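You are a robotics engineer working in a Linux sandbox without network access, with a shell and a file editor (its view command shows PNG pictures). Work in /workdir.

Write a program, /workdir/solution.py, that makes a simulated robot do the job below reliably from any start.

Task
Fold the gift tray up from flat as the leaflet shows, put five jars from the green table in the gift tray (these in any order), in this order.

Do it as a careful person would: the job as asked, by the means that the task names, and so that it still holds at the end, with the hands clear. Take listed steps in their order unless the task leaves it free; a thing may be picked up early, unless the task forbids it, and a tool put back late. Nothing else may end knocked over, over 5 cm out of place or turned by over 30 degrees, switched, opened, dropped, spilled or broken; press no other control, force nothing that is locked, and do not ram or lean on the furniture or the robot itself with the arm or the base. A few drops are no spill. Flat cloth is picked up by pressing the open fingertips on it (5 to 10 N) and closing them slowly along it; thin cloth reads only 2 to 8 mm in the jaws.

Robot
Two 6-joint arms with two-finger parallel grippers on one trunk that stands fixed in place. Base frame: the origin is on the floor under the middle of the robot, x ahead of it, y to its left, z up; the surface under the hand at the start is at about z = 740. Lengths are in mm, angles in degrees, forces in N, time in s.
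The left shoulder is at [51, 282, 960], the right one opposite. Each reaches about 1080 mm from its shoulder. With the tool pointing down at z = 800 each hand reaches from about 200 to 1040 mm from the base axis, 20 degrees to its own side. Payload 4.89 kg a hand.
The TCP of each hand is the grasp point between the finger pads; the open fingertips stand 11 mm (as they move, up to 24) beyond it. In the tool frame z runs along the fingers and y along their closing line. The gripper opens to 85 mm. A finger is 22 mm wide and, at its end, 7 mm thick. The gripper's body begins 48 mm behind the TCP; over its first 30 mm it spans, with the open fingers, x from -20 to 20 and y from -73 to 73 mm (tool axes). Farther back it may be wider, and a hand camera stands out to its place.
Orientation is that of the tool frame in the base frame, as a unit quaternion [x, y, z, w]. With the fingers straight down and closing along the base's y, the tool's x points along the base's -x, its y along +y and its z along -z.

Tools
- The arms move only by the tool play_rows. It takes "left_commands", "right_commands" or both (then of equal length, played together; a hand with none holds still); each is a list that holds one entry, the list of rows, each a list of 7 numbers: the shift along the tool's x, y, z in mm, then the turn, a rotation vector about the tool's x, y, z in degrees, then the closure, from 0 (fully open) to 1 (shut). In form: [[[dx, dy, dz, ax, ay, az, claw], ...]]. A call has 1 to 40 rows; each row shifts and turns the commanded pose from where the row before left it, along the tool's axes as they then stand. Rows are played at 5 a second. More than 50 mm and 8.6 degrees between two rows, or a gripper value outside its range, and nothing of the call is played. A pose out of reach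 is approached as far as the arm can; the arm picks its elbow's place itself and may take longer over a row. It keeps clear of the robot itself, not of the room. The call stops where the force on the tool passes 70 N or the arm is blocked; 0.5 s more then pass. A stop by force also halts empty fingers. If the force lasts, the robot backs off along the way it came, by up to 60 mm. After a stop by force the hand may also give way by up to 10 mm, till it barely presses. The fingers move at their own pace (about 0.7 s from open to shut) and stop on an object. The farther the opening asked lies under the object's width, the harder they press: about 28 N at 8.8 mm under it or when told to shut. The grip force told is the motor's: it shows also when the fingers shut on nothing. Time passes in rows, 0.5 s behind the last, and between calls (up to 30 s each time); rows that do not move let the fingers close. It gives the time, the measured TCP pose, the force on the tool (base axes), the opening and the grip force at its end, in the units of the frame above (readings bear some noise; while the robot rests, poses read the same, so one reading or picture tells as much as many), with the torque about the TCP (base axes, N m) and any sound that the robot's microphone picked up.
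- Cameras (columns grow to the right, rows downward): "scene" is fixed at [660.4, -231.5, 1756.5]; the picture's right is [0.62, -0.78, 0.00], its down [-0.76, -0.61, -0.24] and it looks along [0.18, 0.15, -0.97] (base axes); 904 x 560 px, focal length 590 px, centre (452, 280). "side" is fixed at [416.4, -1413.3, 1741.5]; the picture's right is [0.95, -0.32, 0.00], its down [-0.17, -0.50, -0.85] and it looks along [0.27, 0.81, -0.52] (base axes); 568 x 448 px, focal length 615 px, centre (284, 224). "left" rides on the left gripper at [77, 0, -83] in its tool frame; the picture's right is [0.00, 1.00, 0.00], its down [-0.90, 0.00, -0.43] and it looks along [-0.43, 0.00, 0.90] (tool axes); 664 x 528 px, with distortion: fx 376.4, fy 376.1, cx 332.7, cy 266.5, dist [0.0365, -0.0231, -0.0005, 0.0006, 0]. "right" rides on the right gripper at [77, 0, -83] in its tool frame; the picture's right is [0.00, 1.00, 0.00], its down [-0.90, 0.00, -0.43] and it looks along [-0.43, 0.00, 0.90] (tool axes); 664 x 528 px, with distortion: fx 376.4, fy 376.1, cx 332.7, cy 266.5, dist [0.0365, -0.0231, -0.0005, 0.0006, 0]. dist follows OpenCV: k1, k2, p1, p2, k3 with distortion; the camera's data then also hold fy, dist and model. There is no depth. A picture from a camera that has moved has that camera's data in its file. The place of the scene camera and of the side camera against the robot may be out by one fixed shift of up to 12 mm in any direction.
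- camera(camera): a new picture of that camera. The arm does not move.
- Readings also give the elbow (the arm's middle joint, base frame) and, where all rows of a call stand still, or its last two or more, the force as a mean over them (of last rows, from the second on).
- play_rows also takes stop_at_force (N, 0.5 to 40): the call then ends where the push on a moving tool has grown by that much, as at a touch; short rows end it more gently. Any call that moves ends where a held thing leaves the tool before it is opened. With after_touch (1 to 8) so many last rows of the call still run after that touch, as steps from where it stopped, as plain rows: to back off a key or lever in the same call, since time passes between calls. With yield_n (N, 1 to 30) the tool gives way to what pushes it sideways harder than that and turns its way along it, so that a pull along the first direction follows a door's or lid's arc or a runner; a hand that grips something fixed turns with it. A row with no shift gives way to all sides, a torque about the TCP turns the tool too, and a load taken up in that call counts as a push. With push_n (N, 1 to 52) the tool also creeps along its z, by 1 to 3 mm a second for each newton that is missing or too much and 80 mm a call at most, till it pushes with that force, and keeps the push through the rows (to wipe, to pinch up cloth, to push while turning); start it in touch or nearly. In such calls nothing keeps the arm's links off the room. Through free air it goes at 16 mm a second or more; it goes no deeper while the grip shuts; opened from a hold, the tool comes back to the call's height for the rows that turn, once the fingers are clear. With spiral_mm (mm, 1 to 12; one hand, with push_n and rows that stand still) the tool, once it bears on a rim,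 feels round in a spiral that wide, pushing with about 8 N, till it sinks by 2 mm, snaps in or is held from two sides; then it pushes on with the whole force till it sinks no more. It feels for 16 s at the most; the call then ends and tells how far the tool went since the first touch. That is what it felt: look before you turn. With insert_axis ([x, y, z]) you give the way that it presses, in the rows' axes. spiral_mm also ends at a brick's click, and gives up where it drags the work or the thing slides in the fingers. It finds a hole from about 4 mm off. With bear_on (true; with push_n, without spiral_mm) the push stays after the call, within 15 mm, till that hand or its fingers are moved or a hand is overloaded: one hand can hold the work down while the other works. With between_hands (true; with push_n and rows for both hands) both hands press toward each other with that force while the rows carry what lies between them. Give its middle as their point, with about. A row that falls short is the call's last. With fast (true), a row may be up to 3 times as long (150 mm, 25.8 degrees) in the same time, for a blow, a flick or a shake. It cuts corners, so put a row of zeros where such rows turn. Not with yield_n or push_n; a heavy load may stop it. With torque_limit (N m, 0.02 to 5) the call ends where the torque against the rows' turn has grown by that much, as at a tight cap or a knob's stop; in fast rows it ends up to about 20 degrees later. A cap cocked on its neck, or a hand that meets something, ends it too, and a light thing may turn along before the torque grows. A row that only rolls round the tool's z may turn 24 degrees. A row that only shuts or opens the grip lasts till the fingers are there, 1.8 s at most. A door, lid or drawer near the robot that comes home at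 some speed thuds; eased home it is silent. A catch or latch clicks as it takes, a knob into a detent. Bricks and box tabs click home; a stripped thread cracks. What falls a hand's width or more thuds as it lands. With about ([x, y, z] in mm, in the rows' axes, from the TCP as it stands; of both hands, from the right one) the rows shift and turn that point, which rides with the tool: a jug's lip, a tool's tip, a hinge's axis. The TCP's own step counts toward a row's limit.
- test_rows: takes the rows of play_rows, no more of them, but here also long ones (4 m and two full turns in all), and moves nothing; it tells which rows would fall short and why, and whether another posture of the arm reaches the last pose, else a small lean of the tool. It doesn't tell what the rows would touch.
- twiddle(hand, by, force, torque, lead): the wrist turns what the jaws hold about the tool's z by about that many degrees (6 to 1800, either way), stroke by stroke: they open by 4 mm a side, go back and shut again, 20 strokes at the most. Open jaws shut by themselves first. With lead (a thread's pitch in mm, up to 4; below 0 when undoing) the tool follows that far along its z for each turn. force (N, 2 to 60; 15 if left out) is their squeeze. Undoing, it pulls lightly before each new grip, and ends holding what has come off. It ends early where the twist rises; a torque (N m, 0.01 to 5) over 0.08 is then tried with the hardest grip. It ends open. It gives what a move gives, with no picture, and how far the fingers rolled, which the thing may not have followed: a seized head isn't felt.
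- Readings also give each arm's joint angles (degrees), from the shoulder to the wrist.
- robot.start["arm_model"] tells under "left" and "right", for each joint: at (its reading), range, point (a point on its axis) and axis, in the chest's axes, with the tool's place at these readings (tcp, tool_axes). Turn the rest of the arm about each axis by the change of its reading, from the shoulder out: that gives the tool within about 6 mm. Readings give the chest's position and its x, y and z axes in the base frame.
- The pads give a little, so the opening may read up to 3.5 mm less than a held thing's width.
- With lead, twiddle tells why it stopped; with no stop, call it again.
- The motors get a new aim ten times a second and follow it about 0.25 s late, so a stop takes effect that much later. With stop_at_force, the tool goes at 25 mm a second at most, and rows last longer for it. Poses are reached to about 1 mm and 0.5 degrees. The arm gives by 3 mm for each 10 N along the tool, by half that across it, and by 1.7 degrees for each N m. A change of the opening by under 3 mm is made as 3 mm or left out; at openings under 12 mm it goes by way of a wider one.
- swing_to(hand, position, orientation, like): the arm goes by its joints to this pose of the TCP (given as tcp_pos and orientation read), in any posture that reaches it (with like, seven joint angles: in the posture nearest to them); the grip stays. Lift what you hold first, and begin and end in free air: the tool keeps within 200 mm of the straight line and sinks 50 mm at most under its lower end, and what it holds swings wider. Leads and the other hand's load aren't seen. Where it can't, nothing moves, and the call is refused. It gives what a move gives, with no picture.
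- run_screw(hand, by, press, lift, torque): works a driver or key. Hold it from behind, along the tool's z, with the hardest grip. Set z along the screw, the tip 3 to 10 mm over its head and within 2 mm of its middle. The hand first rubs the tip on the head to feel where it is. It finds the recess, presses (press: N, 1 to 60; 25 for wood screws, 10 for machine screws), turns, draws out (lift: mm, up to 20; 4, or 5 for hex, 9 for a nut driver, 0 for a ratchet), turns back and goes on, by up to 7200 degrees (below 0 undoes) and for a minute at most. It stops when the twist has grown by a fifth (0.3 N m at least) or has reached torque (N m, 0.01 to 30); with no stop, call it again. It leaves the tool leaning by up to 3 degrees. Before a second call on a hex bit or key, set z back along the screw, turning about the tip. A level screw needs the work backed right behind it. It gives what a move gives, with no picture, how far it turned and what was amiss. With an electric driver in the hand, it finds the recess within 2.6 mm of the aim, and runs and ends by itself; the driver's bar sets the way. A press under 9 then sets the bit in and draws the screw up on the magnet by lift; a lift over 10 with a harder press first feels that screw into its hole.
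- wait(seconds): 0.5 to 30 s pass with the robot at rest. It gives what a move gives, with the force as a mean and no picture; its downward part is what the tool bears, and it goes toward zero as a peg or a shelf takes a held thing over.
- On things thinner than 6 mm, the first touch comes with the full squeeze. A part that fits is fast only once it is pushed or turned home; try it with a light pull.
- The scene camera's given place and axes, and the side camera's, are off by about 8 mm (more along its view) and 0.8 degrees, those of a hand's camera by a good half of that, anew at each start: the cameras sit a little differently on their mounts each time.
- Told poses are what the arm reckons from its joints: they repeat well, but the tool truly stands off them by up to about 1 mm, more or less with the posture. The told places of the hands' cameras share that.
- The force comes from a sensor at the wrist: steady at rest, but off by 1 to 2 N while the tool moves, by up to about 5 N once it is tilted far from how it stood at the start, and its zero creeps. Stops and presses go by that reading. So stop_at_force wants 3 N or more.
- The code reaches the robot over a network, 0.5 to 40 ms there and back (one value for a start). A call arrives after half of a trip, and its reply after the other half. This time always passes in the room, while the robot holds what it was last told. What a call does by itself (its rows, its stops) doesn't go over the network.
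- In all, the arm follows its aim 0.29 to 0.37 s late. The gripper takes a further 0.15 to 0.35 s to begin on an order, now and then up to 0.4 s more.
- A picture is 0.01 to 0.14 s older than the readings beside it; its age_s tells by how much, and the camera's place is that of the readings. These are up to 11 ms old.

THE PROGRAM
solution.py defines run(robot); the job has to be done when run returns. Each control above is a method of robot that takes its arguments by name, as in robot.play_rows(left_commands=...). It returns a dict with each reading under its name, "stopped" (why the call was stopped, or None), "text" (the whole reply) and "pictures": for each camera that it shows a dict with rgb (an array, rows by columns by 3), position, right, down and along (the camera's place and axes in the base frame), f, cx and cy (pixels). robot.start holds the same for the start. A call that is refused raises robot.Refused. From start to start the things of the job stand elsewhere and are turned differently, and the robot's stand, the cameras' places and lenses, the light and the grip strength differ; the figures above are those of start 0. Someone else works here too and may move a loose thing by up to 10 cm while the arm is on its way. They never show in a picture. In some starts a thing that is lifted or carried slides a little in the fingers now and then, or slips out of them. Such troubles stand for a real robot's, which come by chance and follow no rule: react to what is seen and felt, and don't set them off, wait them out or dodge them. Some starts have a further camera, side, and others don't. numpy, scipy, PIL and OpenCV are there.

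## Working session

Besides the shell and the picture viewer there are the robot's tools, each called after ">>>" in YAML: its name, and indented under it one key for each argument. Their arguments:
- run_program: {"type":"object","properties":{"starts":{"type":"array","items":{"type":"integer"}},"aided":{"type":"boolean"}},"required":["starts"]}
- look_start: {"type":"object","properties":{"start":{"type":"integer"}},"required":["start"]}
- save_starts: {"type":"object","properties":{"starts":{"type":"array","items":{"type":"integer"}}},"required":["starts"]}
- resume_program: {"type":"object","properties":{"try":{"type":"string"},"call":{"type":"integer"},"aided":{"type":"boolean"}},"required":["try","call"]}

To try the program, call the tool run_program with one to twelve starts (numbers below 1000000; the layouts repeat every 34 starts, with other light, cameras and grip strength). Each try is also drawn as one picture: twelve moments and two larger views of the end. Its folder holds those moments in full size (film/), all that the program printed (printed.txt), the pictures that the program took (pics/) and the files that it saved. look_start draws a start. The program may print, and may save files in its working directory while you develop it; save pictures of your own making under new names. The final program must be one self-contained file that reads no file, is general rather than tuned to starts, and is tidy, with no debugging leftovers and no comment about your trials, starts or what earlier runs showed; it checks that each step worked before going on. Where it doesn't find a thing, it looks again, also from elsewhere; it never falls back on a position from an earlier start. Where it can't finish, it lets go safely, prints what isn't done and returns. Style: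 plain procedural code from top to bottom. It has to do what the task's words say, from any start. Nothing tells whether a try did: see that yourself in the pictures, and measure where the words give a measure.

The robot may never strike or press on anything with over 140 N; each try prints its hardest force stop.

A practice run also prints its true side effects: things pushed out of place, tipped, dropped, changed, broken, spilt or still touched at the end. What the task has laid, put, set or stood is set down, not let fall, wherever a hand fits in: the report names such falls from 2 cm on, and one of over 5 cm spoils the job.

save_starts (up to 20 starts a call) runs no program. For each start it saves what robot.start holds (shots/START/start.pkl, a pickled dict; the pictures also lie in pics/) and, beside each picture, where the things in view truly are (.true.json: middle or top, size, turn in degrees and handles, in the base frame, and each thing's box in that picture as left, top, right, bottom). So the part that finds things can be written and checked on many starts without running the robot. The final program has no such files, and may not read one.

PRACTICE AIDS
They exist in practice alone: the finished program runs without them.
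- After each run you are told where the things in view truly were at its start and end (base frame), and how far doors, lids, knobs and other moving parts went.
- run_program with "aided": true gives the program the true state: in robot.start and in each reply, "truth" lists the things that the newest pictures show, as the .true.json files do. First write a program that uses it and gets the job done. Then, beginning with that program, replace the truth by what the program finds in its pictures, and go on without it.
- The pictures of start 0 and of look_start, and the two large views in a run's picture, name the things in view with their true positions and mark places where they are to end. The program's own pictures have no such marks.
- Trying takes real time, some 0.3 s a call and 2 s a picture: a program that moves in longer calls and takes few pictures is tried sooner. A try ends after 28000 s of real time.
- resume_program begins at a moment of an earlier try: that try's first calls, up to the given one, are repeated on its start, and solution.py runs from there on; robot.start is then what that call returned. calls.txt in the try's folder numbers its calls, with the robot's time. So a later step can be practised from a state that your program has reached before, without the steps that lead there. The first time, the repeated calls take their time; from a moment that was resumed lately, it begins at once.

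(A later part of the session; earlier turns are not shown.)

```bash
cd /workdir; for s in 49 55 56 60 64 65 67; do echo "== $s"; awk '/INJECT/{f=1} f' runs/031_start$s/log.txt | grep -E "INJECT|move_jar|take_jar None|stand_up|!" | head -4 | cut -c1-150; done; for s in 57 61 66; do echo "== $s"; awk '/INJECT/{f=1} f' runs/031_start$s/log.txt | grep -E "INJECT|move_jar|take_jar|stand_up|!|lower" | head -14 | cut -c1-150; done; grep lower_jar runs/031_start49/log.txt
```

```text
== 49
INJECT 2 19.29176993974574 [695.2  16.6 143. ]
[286-299 753s] move_jar False [688.   -1.3   0. ] 724,62 726,-64 695,16 929,-354 1021,291
[301-314 786s] move_jar True [694.9 300.    0. ] 724,62 726,-64 684,283 929,-354 1021,291
[319-330 821s] move_jar True [689.4  -0.8   0. ] 724,62 726,-64 689,-1 929,-354 1021,291
== 55
INJECT 1 36.574243730960106 [737.4 -28.3 143. ]
[273-285 732s] move_jar False [729.8 -64.1   0. ] 727,61 736,-31 986,359 929,-307 1007,-338
[287-300 766s] move_jar True [ 739.8 -300.     0. ] 727,62 741,-299 986,359 929,-307 1007,-338
[305-316 801s] move_jar True [729.  -64.2   0. ] 727,62 729,-64 986,359 929,-307 1007,-338
== 56
INJECT 1 58.442035320021844 [ 733.3 -121.2  143. ]
[294-307 776s] move_jar False [720.3 -64.2   0. ] 720,62 704,-163/22T91 967,-396 945,416 837,339
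[312-324 814s] move_jar True [720.5 -63.5   0. ] 720,62 704,-163/22T91 720,-64 945,416 967,-396
[326-338 849s] move_jar True [682.6  -1.4   0. ] 720,62 704,-163/22T91 720,-64 683,-3 967,-396
== 60
INJECT 1 63.25096167264581 [ 784.2 -125.9  143. ]
[260-273 710s] move_jar False [775.4 -63.2   0. ] 776,64 783,-162/21T91 977,313 860,-280 989,207
[278-290 746s] move_jar True [775.6 -62.6   0. ] 776,64 783,-162/21T91 776,-63 989,207 977,313
[292-305 782s] move_jar True [740.2   0.5   0. ] 776,64 783,-162/21T91 776,-63 741,1 989,207
== 64
INJECT 4 20.602940923988633 [664.8 -81.8 143. ]
[330-343 873s] move_jar False [656.1 -63.1   0. ] 729,63 730,-63 694,1 656,62 667,-83
[345-356 904s] move_jar True [ 658.5 -300.     0. ] 729,63 730,-64 694,0 656,62 659,-302
[361-372 939s] move_jar True [656.6 -64.8   0. ] 729,63 730,-64 694,0 656,62 658,-64
== 65
INJECT 1 42.13630252729275 [726.5 -21.2 143. ]
[263-275 693s] move_jar False [720.7 -63.    0. ] 721,62 729,-21 877,-284 972,360 979,-255
[277-290 727s] move_jar True [ 731.1 -300.     0. ] 721,62 729,-301 877,-284 972,360 979,-255
[295-306 761s] move_jar True [717.  -63.9   0. ] 721,62 718,-64 877,-284 972,360 979,-255
== 67
INJECT 1 66.63985077173913 [ 744.7 -123.3  143. ]
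[278-291 715s] move_jar False [721.7 -60.7   0. ] 722,64 747,-155/21T91 1013,344 918,-353 934,309
[296-308 751s] move_jar True [721. -62.   0.] 722,64 747,-155/21T91 721,-62 934,309 1013,344
[310-323 788s] move_jar True [687.6   1.5   0. ] 722,64 747,-155/21T91 721,-62 690,2 1013,344
== 57
INJECT 3 51.98185548407806 [683.6 107.5 143. ]
[323-335 833s] move_jar False [656.5  63.1   0. ] 733,61 729,-64 693,-1 689,71/25T88 922,-361
[350-356 876s] take_jar 920,-362 w=43.2
[358-359 886s] lower_jar 94.1 w=43.2
[361-362 898s] lower_jar 49.8 w=43.2
[350-365 903s] move_jar False [656.5  63.2   0. ] 733,61 729,-64 693,-1 689,71/25T88 924,-361
[380-386 949s] take_jar 922,-362 w=43.2
   ! 387 stopped in row 6 (right hand): the held thing left the tool; the commanded pose is now the measured one [620.1, 339.9, 1129.8] [922.7, -361.8
[380-390 956s] move_jar False [657.9  62.5   0. ] 733,61 729,-64 693,-1 689,71/25T88 926,-361
[405-411 999s] take_jar 924,-362 w=43.2
[413-414 1010s] lower_jar 92.9 w=43.2
[405-417 1014s] move_jar True [658.4  62.    0. ] 734,61 729,-64 693,-1 691,71/25T89 647,62/54T42
[432-439 1061s] take_jar 639,60 w=43.6
[441-442 1071s] lower_jar 36.0 w=43.6
== 61
INJECT 2 54.17424366470091 [704.1 -49.3 143. ]
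[296-309 775s] move_jar False [683.9   1.    0. ] 710,86 716,-63 730,13/24T91 932,413 971,309
[311-318 795s] take_jar 716,82 w=42.4
[320-321 805s] lower_jar 45.5 w=42.4
[311-324 810s] move_jar True [709.7 300.    0. ] 706,305 716,-63 730,13/24T91 932,413 971,309
[329-334 830s] take_jar None w=60.0
[329-337 835s] move_jar False [789.7 360.    0. ] 706,305 716,-63 730,13/24T91 932,413 971,309
[339-343 848s] take_jar None w=60.0
[339-346 852s] move_jar False [789.7 360.    0. ] 706,305 716,-63 730,13/24T91 932,413 971,309
[348-352 866s] take_jar None w=60.0
[348-355 870s] move_jar False [789.7 360.    0. ] 706,305 716,-63 730,13/24T91 932,413 971,309
[357-361 883s] take_jar None w=60.0
[357-364 888s] move_jar False [789.7 360.    0. ] 706,305 716,-63 730,13/24T91 932,413 971,309
[366-370 901s] take_jar None w=60.0
== 66
INJECT 3 50.3364467900341 [671.8 109.  143. ]
[293-305 756s] move_jar False [654.8  61.6   0. ] 727,63 728,-64 693,1 673,70/24T91 992,-339
[320-326 799s] take_jar None w=0.0
[320-329 805s] move_jar False [654.4  61.8   0. ] 727,63 728,-64 693,1 673,70/24T91 1059,-403
[344-350 848s] take_jar 1058,-401 w=42.8
[352-353 860s] lower_jar 94.0 w=42.8
[355-356 874s] lower_jar 50.6 w=42.8
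[344-359 879s] move_jar False [655.1  63.9   0. ] 727,63 728,-64 693,1 673,70/24T91 1059,-404
[374-380 924s] take_jar 1057,-402 w=42.8
[382-383 936s] lower_jar 100.7 w=42.3
[385-386 949s] lower_jar 58.4 w=42.1
[374-389 954s] move_jar False [655.   63.8   0. ] 727,63 728,-64 693,1 673,70/24T91 1059,-404
[404-410 999s] take_jar 1058,-402 w=42.3
[412-413 1011s] lower_jar 99.9 w=42.3
[265-266 682s] lower_jar 51.6 w=42.8
[280-281 716s] lower_jar 51.3 w=42.8
[310-311 781s] lower_jar 26.2 w=41.2
[326-327 816s] lower_jar 51.3 w=42.8
[341-342 853s] lower_jar 51.7 w=42.8
[356-357 890s] lower_jar 51.4 w=42.8
```

```bash
cd /workdir && cat mk && wc -l dev/main.py && sed -n 1,330p dev/main.py
```

```text
#!/bin/bash
cd /workdir
if [ -z "$1" ]; then cp dev/main.py solution.py; elif [ "$1" = d ]; then cat dev/main.py dev/debug.py > solution.py; else cat dev/main.py dev/debug.py dev/$1.py > solution.py; fi
python3 -m py_compile solution.py
1008 dev/main.py
"""Fold the gift tray up from its flat blank, then stand the five jars in it.

Card that lies flat offers no hold.  So each wall is brought over the table's edge and
raised from below while the other hand presses the base down.

Lengths are in mm and angles in degrees; z is the height over the table.  On the tray,
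a runs across it, away from the robot, and b runs along it, to the left.
A pose is (position of the TCP, axes of the tool, opening of the gripper).
"""
import itertools
import re
from types import SimpleNamespace

import cv2
import numpy as np
from scipy.optimize import minimize
from scipy.spatial.transform import Rotation

X, Y, Z = np.eye(3)
LEFT, RIGHT = 1, -1
NEAR, FAR = -1, 1
HANDS = {LEFT: "left", RIGHT: "right"}
TRIES = 3

# The robot
TABLE_HEIGHT = 740          # first guess; it is corrected by touch
OPEN, SHUT = 85, 0
CAMERA = (77, 0, -83)       # in the tool's axes
SHOULDERS = {hand: np.array([60, 420 * hand, 220]) for hand in HANDS}
CLEAR = 150                 # height at which a hand travels
TOUCH = 5                   # N

# The blank: its thickness, its creases and the outlines of its panels
CARD = 3
WALL_CREASE, EAR_CREASE, END_CREASE = 76.5, 114.8, 118.3
WALL_HEIGHT = 53.5
EAR = ((2.5, 0), (51.5, 0), (48, 46), (35.5, 71.5), (2.5, 71.5))
OUTER_WALL = ((0, -78), (0, 78), (53, 78), (53, -78))
INNER_WALL = ((53, -74.5), (53, 74.5), (110.5, 71), (110.5, -71))

# Angles at which its creases rest; only FLAT and SQUARE are exact
FLAT, SQUARE = 0, 90
WALL_UP, EAR_OUT, END_UP = 80, -12, 45

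# How far the tray's middle lies behind the table's edge
OVER_EDGE, ON_TABLE = 45, 125

# The jars, and their places (a, b) in the tray in the order of filling
JARS = 5
JAR_RADIUS, JAR_HEIGHT = 22, 58
SAG = 35                    # how far a jar can slide down in the fingers and still be held
JAR_PROFILE = ((22, 2), (22, 42), (20, 46), (20, 58))
PLACES = ((36, 63), (36, -63), (0, 0), (-36, 63), (-36, -63))


class Trouble(Exception):
    """The job cannot be carried on."""


# ---------------------------------------------------------------- geometry

def turn(axis, angle):
    return Rotation.from_rotvec(axis * np.radians(angle)).as_matrix()


def tool(heading=0, lean=0, roll=0, spin=0):
    """Tool axes: fingers down, tipped ahead by lean and to the left by roll, camera behind."""
    return turn(Z, heading) @ turn(X, roll) @ turn(Y, -lean) @ turn(Z, spin) @ turn(Y, 180)


def heading_of(axes):
    """The heading of a tool that points about down, by its closing line."""
    return np.degrees(np.arctan2(-axes[0, 1], axes[1, 1]))


def tip_length(opening):
    """How far the fingertips stand beyond the TCP; they swing on links of 57 mm."""
    return np.sqrt(57 ** 2 - (opening / 2 - 5.5) ** 2) - 32.6


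def tips(point, axes, opening=SHUT, toward=(0, 0, 0)):
    """The pose that puts the fingertips at point: their middle, or their foremost corner."""
    x, y, _ = np.clip(4 * axes.T @ toward, -1, 1)
    return point - axes @ (11 * x, (opening / 2 + 7) * y, tip_length(opening)), axes, opening


def shifted(pose, by=0, opening=None):
    return pose[0] + by, pose[1], pose[2] if opening is None else opening


def raised(pose, height=CLEAR):
    return shifted(pose, Z * max(0, height - pose[0][2]))


def middle(thing):
    return np.array([thing["x"], thing["y"], thing["z"]]) if isinstance(thing, dict) else thing


def distance(thing, other):
    return np.linalg.norm((middle(thing) - middle(other))[..., :2], axis=-1)


def on_tray(tray, a, b, z=0):
    return middle(tray) + turn(Z, tray["yaw"]) @ (a, b, z)


def placed(tray, pose):
    """A pose given on the tray, in the robot's axes."""
    return on_tray(tray, *pose[0]), turn(Z, tray["yaw"]) @ pose[1], pose[2]


def in_reach(hand, pose):
    """The pose, drawn toward the shoulder by as much as it lies out of the arm's reach."""
    x, y, z = pose[0] - 242 * pose[1] @ Z - SHOULDERS[hand]
    reach = np.sqrt(805 ** 2 - z ** 2) + 100
    return shifted(pose, np.array([x, y, 0]) * min(reach / np.hypot(x, y) - 1, 0))


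def arm_to(hand, thing):
    """The heading from a shoulder to a thing on the table, and the lean that the tool needs to reach it."""
    x, y, _ = middle(thing) - SHOULDERS[hand]
    return np.degrees(np.arctan2(y, x)), np.clip((np.hypot(x, y) - 860) / 5, 0, 42)


def between(tray, goal):
    """The tray's places on its straight way to goal."""
    span = max(distance(goal, tray) / 10, abs(goal["yaw"] - tray["yaw"]) / 3)
    return [{**tray, **{key: tray[key] + part * (goal[key] - tray[key]) for key in ("x", "y", "yaw")}}
            for part in np.linspace(0, 1, int(span) + 2)]


def tray_shapes(tray):
    """The corners of each panel, with the creases at the angles that tray holds."""
    shapes = [[(a * WALL_CREASE, b * END_CREASE, 0) for a in (-1, 1) for b in (-1, 1)]]
    for side in (NEAR, FAR):
        wall = turn(Y, -side * tray["wall", side])
        up, inward = wall @ X * side, wall @ Z
        feet = {end: side * WALL_CREASE * X + end * EAR_CREASE * Y for end in HANDS}
        shapes.append([foot + height * up for foot in feet.values() for height in (0, WALL_HEIGHT)])
        for end, foot in feet.items():
            angle = np.radians(tray["ear", side, end])
            along = end * np.cos(angle) * Y + np.sin(angle) * inward
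            shapes.append([foot + height * up + length * along for height, length in EAR])
    for end in HANDS:
        up = turn(X, end * tray["end", end]) @ Y * end
        for panel in (OUTER_WALL,) if tray["end", end] == SQUARE else (OUTER_WALL, INNER_WALL):
            shapes.append([end * END_CREASE * Y + height * up + a * X for height, a in panel])
    axes = turn(Z, tray["yaw"])
    return [np.array(shape) @ axes.T + middle(tray) + CARD * Z for shape in shapes]


def lying(jar):
    """Only a jar on its side has a yaw: the way that its lid points."""
    return "yaw" in jar


def jar_shapes(jar):
    """The outlines of a jar's lid and of the whole jar."""
    around = np.radians(np.arange(0, 360, 15))
    ring = np.column_stack([np.cos(around), np.sin(around), 0 * around])
    points = np.vstack([radius * ring + height * Z for radius, height in JAR_PROFILE])
    if lying(jar):
        points = (points - JAR_HEIGHT / 2 * Z) @ (turn(Z, jar["yaw"]) @ turn(Y, 90)).T + JAR_RADIUS * Z
    return points[-2 * len(ring):] + middle(jar), points + middle(jar)


def finger_shapes(pose):
    position, axes, opening = pose
    inner, tip = opening / 2, tip_length(opening)
    sections = ((14, inner - 3, inner + 11, tip + 3), (16, inner - 3, inner + 20, tip - 36),
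                (23, inner - 12, 76, -50), (23, 0, 76, -62))
    return [np.array([(side * x, finger * y, z) for x, y0, y1, z in pair
                      for side in (-1, 1) for y in (y0, y1)]) @ axes.T + position
            for finger in (-1, 1) for pair in zip(sections, sections[1:])]


# ---------------------------------------------------------------- moving

def measured(w, hand):
    name = HANDS[hand]
    return (np.array(w.reply[name + "_tcp_pos"]) - w.table * Z,
            Rotation.from_quat(w.reply[name + "_orientation"]).as_matrix(),
            w.reply[name + "_gripper_width"])


def force(w, hand):
    return np.array(w.reply[HANDS[hand] + "_wrist_force"])


def catch_up(w):
    """After a stop, the next rows start from where the hands stand."""
    for hand in HANDS:
        w.aim[hand] = shifted(measured(w, hand), opening=w.aim[hand][2])


def subdivided(pose, way, step):
    poses = []
    for end in way:
        shift, spin = end[0] - pose[0], Rotation.from_matrix(pose[1].T @ end[1]).as_rotvec()
        count = int(max(np.linalg.norm(shift) / step, np.degrees(np.linalg.norm(spin)) / 8)) + 1
        poses += [(pose[0] + part * shift, pose[1] @ Rotation.from_rotvec(part * spin).as_matrix(), end[2])
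                  for part in np.arange(1, count + 1) / count]
        pose = end
    return poses


def rows(pose, poses):
    return [[float(value) for value in (*(axes.T @ (end[0] - position)),
                                        *Rotation.from_matrix(axes.T @ end[1]).as_rotvec(degrees=True),
                                        np.clip(1 - end[2] / OPEN, 0, 1))]
            for (position, axes, _), end in zip([pose] + poses, poses)]


def move(w, ways, step=40, rest=0, **options):
    """Take hands through their poses; a hand without any keeps to its goal, and so to its press.

    Returns False where a touch that was asked for, or the loss of a jar, ended the move.
    """
    w.goal.update({hand: way[-1] for hand, way in ways.items()})
    paths = {hand: subdivided(w.aim[hand], ways.get(hand, [w.goal[hand]]), step) for hand in HANDS}
    count = max(len(path) for path in paths.values()) + rest
    paths = {hand: path + path[-1:] * (count - len(path)) for hand, path in paths.items()}
    for first in range(0, count, 40):
        part = {hand: path[first:first + 40] for hand, path in paths.items()}
        w.reply = w.robot.play_rows(left_commands=[rows(w.aim[LEFT], part[LEFT])],
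                                    right_commands=[rows(w.aim[RIGHT], part[RIGHT])], **options)
        w.heard += str(w.reply.get("heard", ""))
        stopped = w.reply["stopped"]
        if not stopped:
            w.aim = {hand: poses[-1] for hand, poses in part.items()}
            continue
        row = re.search(r"row (\d+)", stopped)
        reached = min(first + (int(row.group(1)) if row else 1), count) - 1
        w.aim = {hand: path[reached] for hand, path in paths.items()}
        catch_up(w)
        if "left the tool" in stopped and not w.carrier:
            # card that slides off the fingers is no reason to stop
            return move(w, {hand: paths[hand][reached:] for hand in ways}, step, **options)
        w.goal.update({hand: w.aim[hand] for hand in ways})
        if "left the tool" in stopped or "stop_at_force" in options:
            return False
        raise Trouble("a hand was stopped: " + stopped)
    return True


def travel(w, ends):
    """Move hands to their poses by way of a clear height."""
    for _ in range(TRIES):
        move(w, {hand: [raised(w.goal[hand]), raised(end), end] for hand, end in ends.items()}, rest=2)
        astray = [hand for hand, end in ends.items() if np.linalg.norm(measured(w, hand)[0] - end[0]) > 5]
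        if not astray:
            return
        w.aim.update({hand: shifted(measured(w, hand), opening=ends[hand][2]) for hand in astray})
    raise Trouble("a hand cannot reach its place")


def feel(w, ends):
    """Move hands slowly to their poses; True if they touched something on the way."""
    return not move(w, {hand: [end] for hand, end in ends.items()}, step=5, stop_at_force=TOUCH)


def grip(w, hand, opening):
    """Open or shut a hand where it stands; returns the opening that it comes to."""
    move(w, {hand: [shifted(w.goal[hand], opening=opening)]}, rest=3)
    return measured(w, hand)[2]


def parked(hand):
    """Out of the other hand's way, with the camera on its own half of the table."""
    return np.array([620., 340 * hand, 390]), tool(lean=20), OPEN


def park(w, *hands):
    ends = {hand: parked(hand) for hand in hands if distance(w.goal[hand][0], parked(hand)[0]) > 1}
    if ends:
        travel(w, ends)


# ---------------------------------------------------------------- seeing

def project(view, points):
    seen = (points - view.eye) @ view.axes.T
    return seen[:, :2] / np.maximum(seen[:, 2:], 1) * view.focal + view.centre


def silhouette(view, shapes):
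    mask = np.zeros(view.size, np.uint8)
    for shape in shapes:
        pixels = np.clip(project(view, shape), -9000, 9000)
        cv2.fillConvexPoly(mask, cv2.convexHull(np.round(16 * pixels).astype(np.int32)), 1, shift=4)
    return mask


def grown(mask, pixels):
    disc = cv2.getStructuringElement(cv2.MORPH_ELLIPSE, (2 * pixels + 1,) * 2)
    return cv2.dilate(mask.astype(np.uint8), disc) > 0


def ground(view, height=0):
    """For each pixel, the point at this height that it shows."""
    return view.eye + view.rays * (height - view.eye[2]) / np.minimum(view.rays[..., 2:], -1e-3)


def look(w, hand=None):
    """Take a picture with a hand's camera, or else with the scene camera, and sort its pixels."""
    name = HANDS.get(hand, "scene")
    picture = w.robot.camera(camera=name)["pictures"][name]
    view = SimpleNamespace(
        eye=np.array(picture["position"]) - w.table * Z,
        axes=np.array([picture["right"], picture["down"], picture["along"]]),
        focal=np.array([picture["f"], picture.get("fy", picture["f"])]),
        centre=np.array([picture["cx"], picture["cy"]]),
        size=picture["rgb"].shape[:2],
        calibrated=hand in w.camera_error)
    lens = np.column_stack([np.diag([*view.focal, 1])[:, :2], [*view.centre, 1]])
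    rgb = cv2.undistort(picture["rgb"], lens, np.array(picture.get("dist", np.zeros(5)), float))
    pixels = np.dstack(np.indices(view.size)[::-1])
    view.rays = np.dstack([(pixels - view.centre) / view.focal, np.ones(view.size)]) @ view.axes
    view.usable = (np.abs(pixels - view.centre) < view.centre - 8).all(axis=2)
    if hand:
        pose = measured(w, hand)
        view.eye += pose[1] @ w.camera_error.get(hand, np.zeros(3))
        view.usable &= ~grown(silhouette(view, finger_shapes(pose)), 4)
    view.spots = ground(view)
    view.usable &= distance(view.spots, view.eye) < 1000
    if w.edge:
        view.usable &= (view.spots - middle(w.edge)) @ turn(Z, w.edge["yaw"]) @ X > 8

    # Colours count as differences from the table's green, which takes out the light's tint.
    shade = np.log(cv2.GaussianBlur(rgb.astype(np.float32), (0, 0), 0.8) + 8)
```

```bash
cd /workdir && sed -n 330,690p dev/main.py
```

```text
    shade = np.log(cv2.GaussianBlur(rgb.astype(np.float32), (0, 0), 0.8) + 8)
    red, blue = shade[..., 0] - shade[..., 1], shade[..., 2] - shade[..., 1]
    table = view.usable & (red < 0.05) & (red + blue < -0.28)
    if table.any():
        red, blue = red - np.median(red[table]), blue - np.median(blue[table])
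    view.green = view.usable & (red < 0.12) & (red + blue < 0.3)
    view.amber = view.usable & ~view.green & (blue < -0.7)
    view.pale = view.usable & ~view.green & (blue > 0.2)
    gold = view.amber & (blue + 2 * red < -0.25)
    view.tray_like = cv2.GaussianBlur(view.usable - 2.0 * view.green - 0.6 * view.pale, (0, 0), 1.2)
    view.jar_like = cv2.GaussianBlur(1.0 * view.amber - view.green, (0, 0), 1.2)
    view.lid_like = cv2.GaussianBlur(1.5 * gold - 0.5 * view.usable, (0, 0), 1.2)
    return view


def match(view, likeness, shapes):
    mask = silhouette(view, shapes)
    return cv2.mean(likeness, mask)[0] * cv2.countNonZero(mask)


def tray_match(view, tray):
    return match(view, view.tray_like, tray_shapes(tray))


def jar_match(view, jar):
    lid, whole = jar_shapes(jar)
    return match(view, view.lid_like, [lid]) + match(view, view.jar_like, [whole])


def fitted(view, score, thing, steps):
    """The thing with the values named in steps adjusted so that its silhouette matches best."""
    def changed(by):
        return {**thing, **{key: thing[key] + step * count for (key, step), count in zip(steps.items(), by)}}

    best = np.zeros(len(steps))
    for size in (4, 1.5, -1):
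        simplex = best + size * np.eye(len(steps) + 1, len(steps), -1)
        best = minimize(lambda by: by @ by / 4 - score(view, changed(by)), best, method="Nelder-Mead",
                        options={"initial_simplex": simplex, "xatol": 0.1, "fatol": 2, "maxfev": 500}).x
    return changed(best)


def tray_fits(view, tray):
    """Whether the tray is well in view at this place, with card inside its outline and table outside."""
    inside = silhouette(view, tray_shapes(tray)) > 0
    rim = inside & grown(~inside, 10) & view.usable
    ring = grown(inside, 10) & ~inside & view.usable
    return ((inside & view.usable).sum() > 0.4 * inside.sum() and ring.sum() > 2000
            and view.green[rim].mean() < 0.15 and view.green[ring].mean() > 0.75)


def tray_in(view, tray):
    """The tray as this view shows it, sought from its last place and then all over; or None."""
    steps = {"x": 2, "y": 2, "yaw": 0.6} if view.calibrated else {"x": 2, "y": 2, "z": 2, "yaw": 0.6}
    steps.update({key: 2 for key, angle in tray.items() if isinstance(key, tuple) and angle not in (FLAT, SQUARE)})
    found = fitted(view, tray_match, tray, steps)
    if not tray_fits(view, found):
        guesses = [{**tray, "x": tray["x"] + x, "y": tray["y"] + y, "yaw": yaw} for x, y, yaw in
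                   itertools.product(range(-150, 151, 50), range(-200, 201, 50), range(-80, 81, 20))]
        guess = max(guesses, key=lambda guess: tray_match(view, guess))
        guess = fitted(view, tray_match, guess, {"x": 8, "y": 8, "yaw": 3})
        found = fitted(view, tray_match, guess, steps)
    return found if tray_fits(view, found) else None


def jar_fits(view, jar):
    """Whether the whole jar is in view at this place."""
    inside = silhouette(view, jar_shapes(jar)) > 0
    return (inside.sum() > 100 and inside[1:-1, 1:-1].sum() == inside.sum() and view.usable[inside].mean() > 0.75
            and view.amber[inside].mean() > 0.3 and view.green[inside].mean() < 0.15)


def jars_in(view):
    """The jars that this view shows, standing or lying."""
    jars = []
    spots = ground(view, 0.75 * JAR_HEIGHT)
    scale = (spots - view.eye) @ view.axes[2] / view.focal[0]
    amber = cv2.medianBlur(grown(view.amber, 2).astype(np.uint8), 7) * (distance(spots, view.eye) < 900)
    for _ in range(4 * JARS):
        depth = cv2.distanceTransform(amber, cv2.DIST_L2, 3) * scale
        row, column = np.unravel_index(depth.argmax(), view.size)
        if depth[row, column] < JAR_RADIUS / 3:
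            break
        guess = {"x": spots[row, column, 0], "y": spots[row, column, 1], "z": 0}
        fits = [fitted(view, jar_match, guess, {"x": 2, "y": 2})]
        fits += [fitted(view, jar_match, {**guess, "yaw": yaw}, {"x": 2, "y": 2, "yaw": 6}) for yaw in (0, 120, 240)]
        jar = max(fits, key=lambda jar: jar_match(view, jar) * (0.9 if lying(jar) else 1))
        if jar_fits(view, jar) and all(distance(jar, other) > 35 for other in jars):
            jars.append(jar)
        amber[grown(silhouette(view, jar_shapes(jar)), 3) | (distance(spots, guess) < JAR_RADIUS / 2)] = 0
    return jars


def edge_in(view):
    """The near edge of the green table, as its place ahead of the robot and its slant; or None."""
    spots = view.spots[~grown(~view.green, 2)]
    strips = [(y, spots[np.abs(spots[:, 1] - y) < 5, 0]) for y in range(-240, 241, 10)]
    front = np.array([(y, np.partition(xs, 10)[10] - 3) for y, xs in strips if len(xs) > 200])
    if len(front) < 20:
        return None
    lines = [np.polyfit(*front[[i, j]].T, 1) for i, j in itertools.combinations(range(0, len(front), 3), 2)]
    near = max((np.abs(np.polyval(line, front[:, 0]) - front[:, 1]) < 2 for line in lines), key=np.sum)
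    slope, x = np.polyfit(*front[near].T, 1)
    if near.sum() < 15 or x < view.spots[0, view.size[1] // 2, 0] + 15:
        return None
    return {"x": x, "y": 0, "z": 0, "yaw": -np.degrees(np.arctan(slope))}


# ---------------------------------------------------------------- finding things

def look_down(w, hand, at, back=70, height=380, lean=0, spin=0):
    """Look at a place on the table from a camera that stands back from it."""
    park(w, -hand)
    axes = tool(spin, lean)
    position = middle(at) + turn(Z, spin) @ (-back, 0, height) - axes @ CAMERA
    travel(w, {hand: in_reach(hand, (position, axes, OPEN))})
    return look(w, hand)


def find_edge(w):
    for hand, x in ((RIGHT, 640), (LEFT, 640), (RIGHT, 540)):
        w.edge = edge_in(look_down(w, hand, x * X, back=0, height=360, lean=-12))
        if w.edge:
            return
    raise Trouble("the table's edge was not found")


def see_tray(w, hand=RIGHT):
    """Bring the tray's place up to date; returns the view and the tray as fitted to it."""
    for hand in (hand, hand, -hand, None, hand, -hand):
        if hand:
            view = look_down(w, hand, w.tray)
        else:
            park(w, LEFT, RIGHT)
            view = look(w)
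        found = tray_in(view, w.tray)
        if found:
            moved = distance(found, w.tray)
            w.tray.update(x=found["x"], y=found["y"], yaw=found["yaw"])
            if hand and moved < 40:
                return view, found
    raise Trouble("the tray was not found")


def calibrate(w, hand):
    """Find how a camera sits off its told place: seen from both sides, the blank shifts by twice that."""
    spins = (0, -160 * hand, 0)
    for _ in range(TRIES):
        seen = [tray_in(look_down(w, hand, w.tray, spin=spin), w.tray) for spin in spins]
        if all(seen) and distance(seen[0], seen[2]) < 2:
            shift = middle(seen[1]) - middle(seen[0])
            error = np.linalg.lstsq(tool(spins[0]) - tool(spins[1]), shift, rcond=1e-6)[0]
            w.camera_error[hand] = error + Z * np.mean([tray["z"] for tray in seen])
            return
        see_tray(w, hand)
    raise Trouble("the blank could not be seen from both sides")


def in_tray(w, jar):
    a, b, _ = (middle(jar) - middle(w.tray)) @ turn(Z, w.tray["yaw"])
    return w.folded and abs(a) < WALL_CREASE and abs(b) < END_CREASE


def survey(w, wanted):
    """Find the jars on the table, from more places while fewer than wanted show."""
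    jars = []

    def add(view):
        jars.extend([jar for jar in jars_in(view)
                     if not in_tray(w, jar) and all(distance(jar, other) > 50 for other in jars)])

    park(w, LEFT, RIGHT)
    w.overview = {hand: look(w, hand) for hand in HANDS}
    for view in w.overview.values():
        add(view)
    if len(jars) < wanted:
        add(look(w))
    for hand, y in itertools.product(HANDS, (130, 480)):
        if len(jars) < wanted:
            add(look_down(w, hand, np.array([700., hand * y, 0]), height=400, lean=5))
    w.jars = jars


# ---------------------------------------------------------------- jars

def room_for_fingers(point, across, span, obstacle):
    """How far an obstacle is from the line along which the fingers close on point."""
    return distance(obstacle, point + across * np.clip((middle(obstacle) - point) @ across, -span, span))


def jar_grip(w, hand, jar):
    """The pose for taking a jar, with the fingers turned away from other jars, the tray and the leaflet."""
    heading, lean = arm_to(hand, jar)
    opening = 60 if in_tray(w, jar) else 70
    if lying(jar):
        axes = tool(heading, max(lean - 8, 0), spin=(jar["yaw"] - heading + 90) % 180 - 90)
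        return middle(jar) + turn(Z, jar["yaw"]) @ (8, 0, 28), axes, opening
    view = w.overview[hand]
    tall = view.spots[grown(~grown(~view.pale, 3), 3)]
    obstacles = [(other, JAR_RADIUS) for other in w.jars + [on_tray(w.tray, *place) for place in w.packed]]
    obstacles += [(spot, 10) for spot in tall[distance(tall, jar) < 120][::5]]
    obstacles += [(on_tray(w.tray, a * WALL_CREASE, b * END_CREASE), 8) for part in np.linspace(-1, 1, 17)
                  for side in (-1, 1) for a, b in ((part, side), (side, part))]

    def merit(swing):
        across = turn(Z, heading + swing) @ Y
        room = [room_for_fingers(middle(jar), across, 45, spot) - radius for spot, radius in obstacles]
        return min([45] + room) - abs(swing) * (0.05 + lean / 100)

    swing = max(range(-90, 91, 15) if lean < 3 else range(-30, 31, 10), key=merit)
    axes = tool(heading + swing, min(lean / np.cos(np.radians(min(abs(swing), 30))), 42))
    return middle(jar) + 48 * Z, axes, opening


def drawn_in(w, pose):
    """The pose brought in from beside the leaflet, to where a hand can cross the table."""
    return shifted(pose, -X * max(0, pose[0][0] - w.edge["x"] - 230))


def seize(w, hand, level):
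    """Shut a hand; True if it then holds a jar.  With the TCP at level, that jar stands on the table."""
    if 35 < grip(w, hand, SHUT) < 48:
        w.carrier, w.level = hand, level
    return w.carrier == hand


def let_go(w, hand):
    """Open a hand by a little, and draw it back along its fingers."""
    w.carrier = None
    grip(w, hand, np.clip(measured(w, hand)[2] + 10, 2 * JAR_RADIUS + 10, OPEN))
    move(w, {hand: [shifted(w.goal[hand], -75 * w.goal[hand][1] @ Z)]}, step=20)
    travel(w, {hand: in_reach(hand, drawn_in(w, raised(w.goal[hand])))})


def take_jar(w, hand, jar):
    """Grip the jar that is about there; returns it as seen from close by, or None if that failed."""
    def backed(pose, by):
        return shifted(pose, -by * pose[1] @ Z)

    w.jars = [other for other in w.jars if other is not jar]
    park(w, -hand)
    for _ in range(TRIES):
        hover = shifted(backed(jar_grip(w, hand, jar), 105), opening=OPEN)
        if distance(w.goal[hand][0], hover[0]) > 150:
            travel(w, {hand: drawn_in(w, hover)})
        travel(w, {hand: hover})
        seen = min(jars_in(look(w, hand)), key=lambda other: distance(other, jar), default=None)
        if not seen or distance(seen, jar) > 45:
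            break
        off, jar = distance(seen, jar), seen
        if off < 15:
            pose = jar_grip(w, hand, jar)
            move(w, {hand: [backed(pose, 105), backed(pose, 100 - pose[0][2])]}, step=20, rest=1)
            if not feel(w, {hand: pose}) and seize(w, hand, pose[0][2]):
                return jar
            break
    w.missed.append(jar)
    return None


def lower_jar(w):
    """Lower the held jar till it touches; True if it is then down on the table or on the tray's floor."""
    hand = w.carrier
    feel(w, {hand: shifted(w.goal[hand], Z * (w.level - 12 - w.goal[hand][0][2]))})
    return w.goal[hand][0][2] < w.level + SAG + 10 and measured(w, hand)[2] > 30


def carry_jar(w, place, heading=None):
    """Set the held jar down at place; False if it slipped out, or the place was taken and it was put back."""
    hand = w.carrier
    start = shifted(w.goal[hand], (JAR_HEIGHT + SAG + 2) * Z)
    swing = 0 if heading is None else heading - heading_of(start[1])
    above = np.array([*place[:2], start[0][2]]), turn(Z, swing) @ start[1], SHUT
    for up, there in ((start, above), (above, start)):
        if not (move(w, {hand: [up]}, step=15) and move(w, {hand: [drawn_in(w, start), there]}, step=25, rest=2)):
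            return False
        if lower_jar(w):
            return there is above
        if measured(w, hand)[2] < 30:
            return False
    raise Trouble("a jar could not be set down")


def stand_up(w, jar):
    """Lay the held jar crosswise, grip it anew aslant from its lid's side, and turn it upright."""
    hand, heading = w.carrier, heading_of(w.goal[w.carrier][1])
    spin = np.copysign(90, heading)
    lid_side = np.sign(np.sin(np.radians(jar["yaw"] + spin - heading)))
    if not carry_jar(w, free_spot(w, jar, [w.tray], span=120), spin):
        return
    # The roll is less to the side where it brings the camera near the table.
    aslant, upright = (tool(roll=roll * lid_side - 7 * np.sign(spin), spin=spin) for roll in (-45, 45))
    position, w.carrier = w.goal[hand][0], None
    grip(w, hand, 58)
    move(w, {hand: [(position, aslant, 58)]}, rest=2)
    turning = [(position + 25 * Z, aslant, SHUT), (position + 30 * Z, upright, SHUT)]
    if seize(w, hand, JAR_HEIGHT / 2 + 8) and move(w, {hand: turning}, step=10, rest=2):
        lower_jar(w)


def move_jar(w, jar, place, into_tray=False):
    """Bring a jar to place; True if it was set down there.  One that lies is only stood up for the tray."""
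    w.hand = LEFT if jar["y"] > 0 else RIGHT
    arrived = False
    jar = take_jar(w, w.hand, jar)
    if jar and into_tray and lying(jar):
        stand_up(w, jar)
    elif jar:
        arrived = carry_jar(w, place, w.tray["yaw"] if into_tray else None)
    let_go(w, w.hand)
    return arrived


def room_around(thing, trays):
    """How far a thing is from the unfolded blank, and the hands at its ends, in any of these places."""
    outline = np.array([(a * side, b * end) for a, b in ((130, 115), (112, 187), (71, 232))
                        for side in (-1, 1) for end in (-1, 1)], np.float32)
    return min(-cv2.pointPolygonTest(cv2.convexHull(outline),
                                     ((middle(thing) - middle(tray)) @ turn(Z, tray["yaw"]))[:2].tolist(), True)
               for tray in trays)


def free_spot(w, jar, trays, span=0):
    """The nearest bare spot for a jar on its own side of the table, with so much room to its left and right."""
    side = LEFT if jar["y"] > 0 else RIGHT
    view = w.overview[side]
    spots = [{"x": w.edge["x"] + x, "y": side * y, "z": 0} for x in range(90, 231, 20) for y in range(200, 541, 20)]
    for spot in sorted(spots, key=lambda spot: distance(spot, jar)):
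        if (room_around(spot, trays) > JAR_RADIUS + 40 + span / 2
                and all(room_for_fingers(middle(spot), Y, span, other) > 95 for other in w.jars if other is not jar)
                and (view.green | view.amber)[silhouette(view, jar_shapes(spot)) > 0].mean() > 0.7):
            return middle(spot)
    raise Trouble("there is no room to set a jar aside")


def next_jar(w, jars):
    """The nearest jar, so that those that need a leaning hand go into the near row; awkward ones come last."""
    return min(jars, key=lambda jar: (sum(distance(jar, other) < 30 for other in w.missed), lying(jar), jar["x"]))


def clear_way(w, trays):
    """Set aside the jars that the tray would meet in these places or on its work place; tells if any did."""
    work = work_place(w, OVER_EDGE)
    trays = trays + [work_place(w, ON_TABLE)] + [{**work, "yaw": yaw} for yaw in range(0, 180, 10)]
    trays += [{**work, "y": y} for y in (-70, 70)]
    for moved in range(JARS + TRIES):
        survey(w, JARS - len(w.packed))
        in_way = [jar for jar in w.jars if room_around(jar, trays) < JAR_RADIUS + 12]
        if not in_way:
            return moved > 0
        jar = next_jar(w, in_way)
        move_jar(w, jar, free_spot(w, jar, trays))
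    raise Trouble("a jar stands in the blank's way")


def load_jars(w):
    for _ in range(JARS + 4 * TRIES):
        view, _ = see_tray(w, w.hand)
        if distance(w.tray, work_place(w, ON_TABLE)) > 40:
            bring_tray(w, ON_TABLE)
            continue
```

```bash
cd /workdir && sed -n 690,1010p dev/main.py
```

```text
            continue
        inside = [jar for jar in jars_in(view) if in_tray(w, jar)]
        w.packed = [place for place in w.packed
                    if any(distance(jar, on_tray(w.tray, *place)) < 20 and not lying(jar) for jar in inside)]
        fallen = [jar for jar in inside
                  if lying(jar) or all(distance(jar, on_tray(w.tray, *place)) >= 20 for place in w.packed)]
        if len(w.packed) == JARS:
            return
        if len(w.jars) != JARS - len(inside):
            survey(w, JARS - len(inside))
        if fallen:
            jar = next_jar(w, fallen)
            move_jar(w, jar, free_spot(w, jar, [w.tray]))
        elif w.jars:
            place = next(place for place in PLACES if place not in w.packed)
            if move_jar(w, next_jar(w, w.jars), on_tray(w.tray, *place), into_tray=True):
                w.packed.append(place)
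        else:
            raise Trouble("no further jar was found")
    raise Trouble("the jars could not all be put in")


# ---------------------------------------------------------------- moving the tray

def work_place(w, depth):
    return {**w.tray, "x": w.edge["x"] + depth, "y": 0, "yaw": w.edge["yaw"]}


def drag(w, goal):
    """Press a fingertip of each hand on the flat ends of the blank and draw it along."""
    poses = {}
    for hand in HANDS:
        heading, lean = arm_to(hand, on_tray(w.tray, -15, 145 * hand))
        poses[hand] = tool(heading, lean + 5)

    def pressing(tray, height):
        return {hand: tips(on_tray(tray, -15, 145 * hand, height), axes, toward=-Z) for hand, axes in poses.items()}

    travel(w, pressing(w.tray, 40))
    if not feel(w, pressing(w.tray, -25)):
        raise Trouble("the table was not felt")
    w.table += np.mean([measured(w, hand)[0][2] - pose[0][2] for hand, pose in pressing(w.tray, CARD).items()])
    catch_up(w)
    way = [pressing(tray, -1) for tray in between(w.tray, goal)]
    move(w, {hand: [way[0][hand]] for hand in HANDS}, rest=2)
    move(w, {hand: [poses[hand] for poses in way] for hand in HANDS}, step=6, rest=2)
    move(w, {hand: [pose] for hand, pose in pressing(goal, 15).items()}, step=5)
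    w.tray = goal
    travel(w, {hand: raised(pose) for hand, pose in pressing(goal, 15).items()})


def slide(w, goal):
    """Pinch the standing near wall and slide the tray to goal; False if no wall stands there."""
    pose = tips((-WALL_CREASE, 0, 22), tool(spin=-90))
    park(w, LEFT)
    travel(w, {RIGHT: placed(w.tray, shifted(pose, 60 * Z, 60))})
    held = not feel(w, {RIGHT: placed(w.tray, shifted(pose, opening=60))}) and 1 < grip(w, RIGHT, SHUT) < 6
    if held:
        move(w, {RIGHT: [placed(tray, pose) for tray in between(w.tray, goal)]}, step=6, rest=2)
        w.tray = goal
    grip(w, RIGHT, 45)
    move(w, {RIGHT: [raised(w.goal[RIGHT])]}, step=20)
    return held


def bring_tray(w, depth):
    """See that the tray lies square to the table's edge, with its middle so far behind it."""
    for _ in range(2 * TRIES):
        see_tray(w)
        goal = work_place(w, depth)
        x, y, yaw = (abs(w.tray[key] - goal[key]) for key in ("x", "y", "yaw"))
        if x < 8 and y < 25 and yaw < 4:
            return
        if (y > 25 or yaw > 10 or not w.jars) and clear_way(w, between(w.tray, goal)):
            continue
        if w.tray["wall", NEAR] == FLAT:
            drag(w, goal)
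        else:
            slide(w, goal)
    raise Trouble("the tray could not be brought to the table's edge")


def turn_round(w):
    """Turn the tray by its first wall, so that the other one comes to the table's edge."""
    clear_way(w, [])
    for _ in range(TRIES):
        see_tray(w)
        goal = work_place(w, OVER_EDGE)
        if slide(w, {**goal, "yaw": goal["yaw"] + 180}):
            w.tray = goal
            set_wall(w.tray, FAR, WALL_UP, EAR_OUT)
            set_wall(w.tray, NEAR, FLAT, FLAT)
            return
        set_wall(w.tray, NEAR, FLAT, FLAT)
        raise_wall(w)
    raise Trouble("the first long wall does not stand")


# ---------------------------------------------------------------- folding

def set_wall(tray, side, wall, ears):
    tray.update({("wall", side): wall, ("ear", side, LEFT): ears, ("ear", side, RIGHT): ears})


def stroke(w, hand, poses, step, rest=0):
    move(w, {hand: [placed(w.tray, pose) for pose in poses]}, step, rest)


def hold_down(w, hand, depth, a):
    """Bring the tray so far behind the table's edge, and press its base down with both fingertips of a hand."""
    def pose(height):
        return placed(w.tray, tips((a, 55 * hand, height), tool(roll=-25 * hand, spin=90 * hand), 50, -Z))

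    for _ in range(TRIES):
        bring_tray(w, depth)
        park(w, -hand)
        travel(w, {hand: pose(80)})
        if feel(w, {hand: pose(-10)}) and measured(w, hand)[0][2] < pose(CARD + 6)[0][2]:
            move(w, {hand: [pose(-10)]}, step=4, rest=2)
            return
        let_up(w, hand)
    raise Trouble("the tray could not be held down")


def let_up(w, hand):
    move(w, {hand: [shifted(w.goal[hand], 25 * Z)]}, step=6)
    move(w, {hand: [raised(w.goal[hand])]}, step=25)


def raise_wall(w):
    """Push the overhanging long wall up from below, and far enough over that it springs back upright."""
    axes = tool(lean=40)

    def push(angle):
        along, normal = turn(Y, angle) @ -X, turn(Y, angle) @ Z
        point = (-WALL_CREASE, -10, CARD / 2) + np.interp(angle, (110, 150), (44, 36)) * along - CARD / 2 * normal
        return tips(point, axes, toward=normal if angle > 50 else X)

    for _ in range(TRIES):
        hold_down(w, LEFT, OVER_EDGE, 25)
        travel(w, {RIGHT: placed(w.tray, tips((-190, -10, 90), axes))})
        stroke(w, RIGHT, [tips((-170, -10, -22), axes), tips((-132, -10, -24), axes)], 20, rest=2)
        unloaded = force(w, RIGHT)
        stroke(w, RIGHT, [push(angle) for angle in range(-15, 141, 5)], 8)
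        for angle in (150, 160, 170):
            stroke(w, RIGHT, [push(angle)], 3, rest=3)
            resistance = np.linalg.norm(force(w, RIGHT) - unloaded)
            if resistance > 20:
                break
        stroke(w, RIGHT, [push(back) for back in range(angle, 55, -10)]
               + [tips((-150, -10, 50), axes), tips((-170, -10, 110), axes)], 15)
        let_up(w, LEFT)
        park(w, LEFT)
        if resistance > 5:
            set_wall(w.tray, NEAR, WALL_UP, EAR_OUT)
            return
    raise Trouble("a long wall could not be raised")


def fold_ears(w, end):
    """Push both ears of one end in, far enough that they spring back square."""
    axes = tool(roll=-15 * end, spin=-90 * end)

    def push(side, angle):
        swing = turn(Z, side * end * angle)
        along, normal = swing @ Y * end, swing @ X * -side
        return tips((78 * side, EAR_CREASE * end, 25) + 42 * along - CARD / 2 * normal, axes, toward=normal)

    sides = [NEAR, FAR]
    for _ in range(TRIES):
        hold_down(w, -end, ON_TABLE, 0)
        for side in sides:
            travel(w, {end: placed(w.tray, shifted(push(side, -60), 60 * Z))})
            stroke(w, end, [push(side, angle) for angle in range(-60, 161, 10)], 10, rest=2)
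            stroke(w, end, [push(side, angle) for angle in range(160, 65, -10)], 12)
        travel(w, {end: raised(w.goal[end])})
        let_up(w, -end)
        w.tray.update({("ear", side, end): SQUARE for side in sides})
        view, found = see_tray(w)
        sides = [side for side in sides if not folded(view, found, ("ear", side, end), EAR_OUT)]
        if not sides:
            return
        w.tray.update({("ear", side, end): EAR_OUT for side in sides})
    raise Trouble("an ear could not be folded in")


def folded(view, tray, crease, before):
    """Whether the view shows this crease as tray has it, rather than as it was before."""
    return all(tray_match(view, tray) > tray_match(view, {**tray, crease: before + off}) for off in (-10, 0, 10))


def raise_end(w, end):
    """Lift an end flap by the side that overhangs the table's edge, till it stands upright."""
    axes = tool(lean=40)

    def lift(angle, a=-71):
        point = (a, END_CREASE * end, 0) + turn(X, end * angle) @ Y * end * (85 - angle / 18)
        return point - axes @ (-11, -7 * end, 10), axes, SHUT

    for _ in range(TRIES):
        hold_down(w, -end, OVER_EDGE, 8)
        travel(w, {end: placed(w.tray, shifted(lift(-6, -110), 60 * Z))})
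        stroke(w, end, [lift(-6, -110)], 20)
        stroke(w, end, [lift(angle) for angle in range(-6, 91, 4)], 8, rest=2)
        stroke(w, end, [lift(angle) for angle in range(90, 25, -10)] + [lift(30, -115)], 12)
        travel(w, {end: raised(w.goal[end])})
        let_up(w, -end)
        w.tray["end", end] = END_UP
        view, found = see_tray(w)
        if found["end", end] > 25:
            return
        w.tray["end", end] = FLAT
    raise Trouble("an end wall could not be raised")


def press_rim(w, end):
    """Press on top of an end wall, so that its tabs go home."""
    def pose(height, opening=SHUT):
        return placed(w.tray, tips((0, 114 * end, height), tool(), opening))

    move(w, {end: [pose(WALL_HEIGHT + 18, 30)]}, step=15)
    grip(w, end, SHUT)
    if feel(w, {end: pose(WALL_HEIGHT - 5)}):
        for depth in (10, 4, 4, 4):
            move(w, {end: [shifted(w.goal[end], -depth * Z)]}, step=2.5, rest=2)
            if "click" in w.heard:
                break
    move(w, {end: [pose(WALL_HEIGHT + 18)]}, step=6)


def lock_end(w, end):
    """Roll the inner wall over the ears with one finger, squeeze it against the other, and press it home.

    A fingertip curls when it has to slide under load, so it keeps close to the wall's free edge.
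    """
    def pose(b, z, opening, roll=0):
        axes = tool(roll=-roll * end)
        return tips((0, b * end, z) + axes @ Y * end * opening / 2, axes, opening)

    # the place of the inner fingertip, the opening and the tool's roll
    over = ((235, 55, 54), (200, 60, 54), (170, 75, 54), (140, 88, 60, 15), (112, 92, 72, 40), (92, 88, 72, 45),
            (76, 78, 62, 38), (70, 58, 55, 20))
    home = ((69, 42, 53, 5), (73, 29, 49), (79, 19, 43), (84, 11, 38), (88, 7, 34), (92, 7, 30), (96, 7, 26),
            (100, 7, 21), (104, 7, 17), (108, 7, 13), (115, 7, SHUT))
    hold_down(w, -end, OVER_EDGE, 8)
    w.heard = ""
    for _ in range(TRIES):
        travel(w, {end: placed(w.tray, pose(*over[0]))})
        stroke(w, end, [pose(*point) for point in over], 6, rest=2)
        for point in home:
            stroke(w, end, [pose(*point)], 5, rest=3)
        squeezed = measured(w, end)[2] < 13
        grip(w, end, 30 if squeezed else OPEN)
        if squeezed:
            press_rim(w, end)
        move(w, {end: [raised(w.goal[end])]}, step=20)
        if "click" in w.heard:
            w.tray["end", end] = SQUARE
            let_up(w, -end)
            return
    raise Trouble("an end wall did not lock")


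# ---------------------------------------------------------------- the job

def begin(robot):
    w = SimpleNamespace(robot=robot, reply=robot.start, table=TABLE_HEIGHT, edge=None, camera_error={},
                        overview={}, heard="", folded=False,
                        hand=RIGHT, carrier=None, level=0, jars=[], missed=[], packed=[])
    w.aim = {hand: measured(w, hand) for hand in HANDS}
    w.goal = dict(w.aim)
    w.tray = {"x": 0, "y": 0, "z": 0, "yaw": 0, ("end", LEFT): FLAT, ("end", RIGHT): FLAT}
    for side in (NEAR, FAR):
        set_wall(w.tray, side, FLAT, FLAT)
    return w


def fold_tray(w):
    find_edge(w)
    w.tray["x"] = w.edge["x"] + 200
    bring_tray(w, OVER_EDGE)
    for hand in (LEFT, RIGHT):
        calibrate(w, hand)
    raise_wall(w)
    turn_round(w)
    raise_wall(w)
    for end in (RIGHT, LEFT):
        fold_ears(w, end)
    for end in (RIGHT, LEFT):
        raise_end(w, end)
    for end in (LEFT, RIGHT):
        lock_end(w, end)
    w.folded = True


def give_up(w):
    """Set down what the hands hold, and bring them clear."""
    try:
        if w.carrier:
            lower_jar(w)
        for hand in HANDS:
            if w.goal[hand][2] < OPEN - 5:
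                let_go(w, hand)
        park(w, LEFT, RIGHT)
    except (Trouble, w.robot.Refused) as trouble:
        print(f"The hands could not be drawn back ({trouble}).")


def run(robot):
    w = begin(robot)
    try:
        fold_tray(w)
        load_jars(w)
        park(w, LEFT, RIGHT)
        print("Done: the tray is folded and holds the five jars.")
    except (Trouble, robot.Refused) as trouble:
        state = "is folded" if w.folded else "is not fully folded"
        print(f"Not done: the tray {state} and holds {len(w.packed)} of the {JARS} jars ({trouble}).")
        give_up(w)
```

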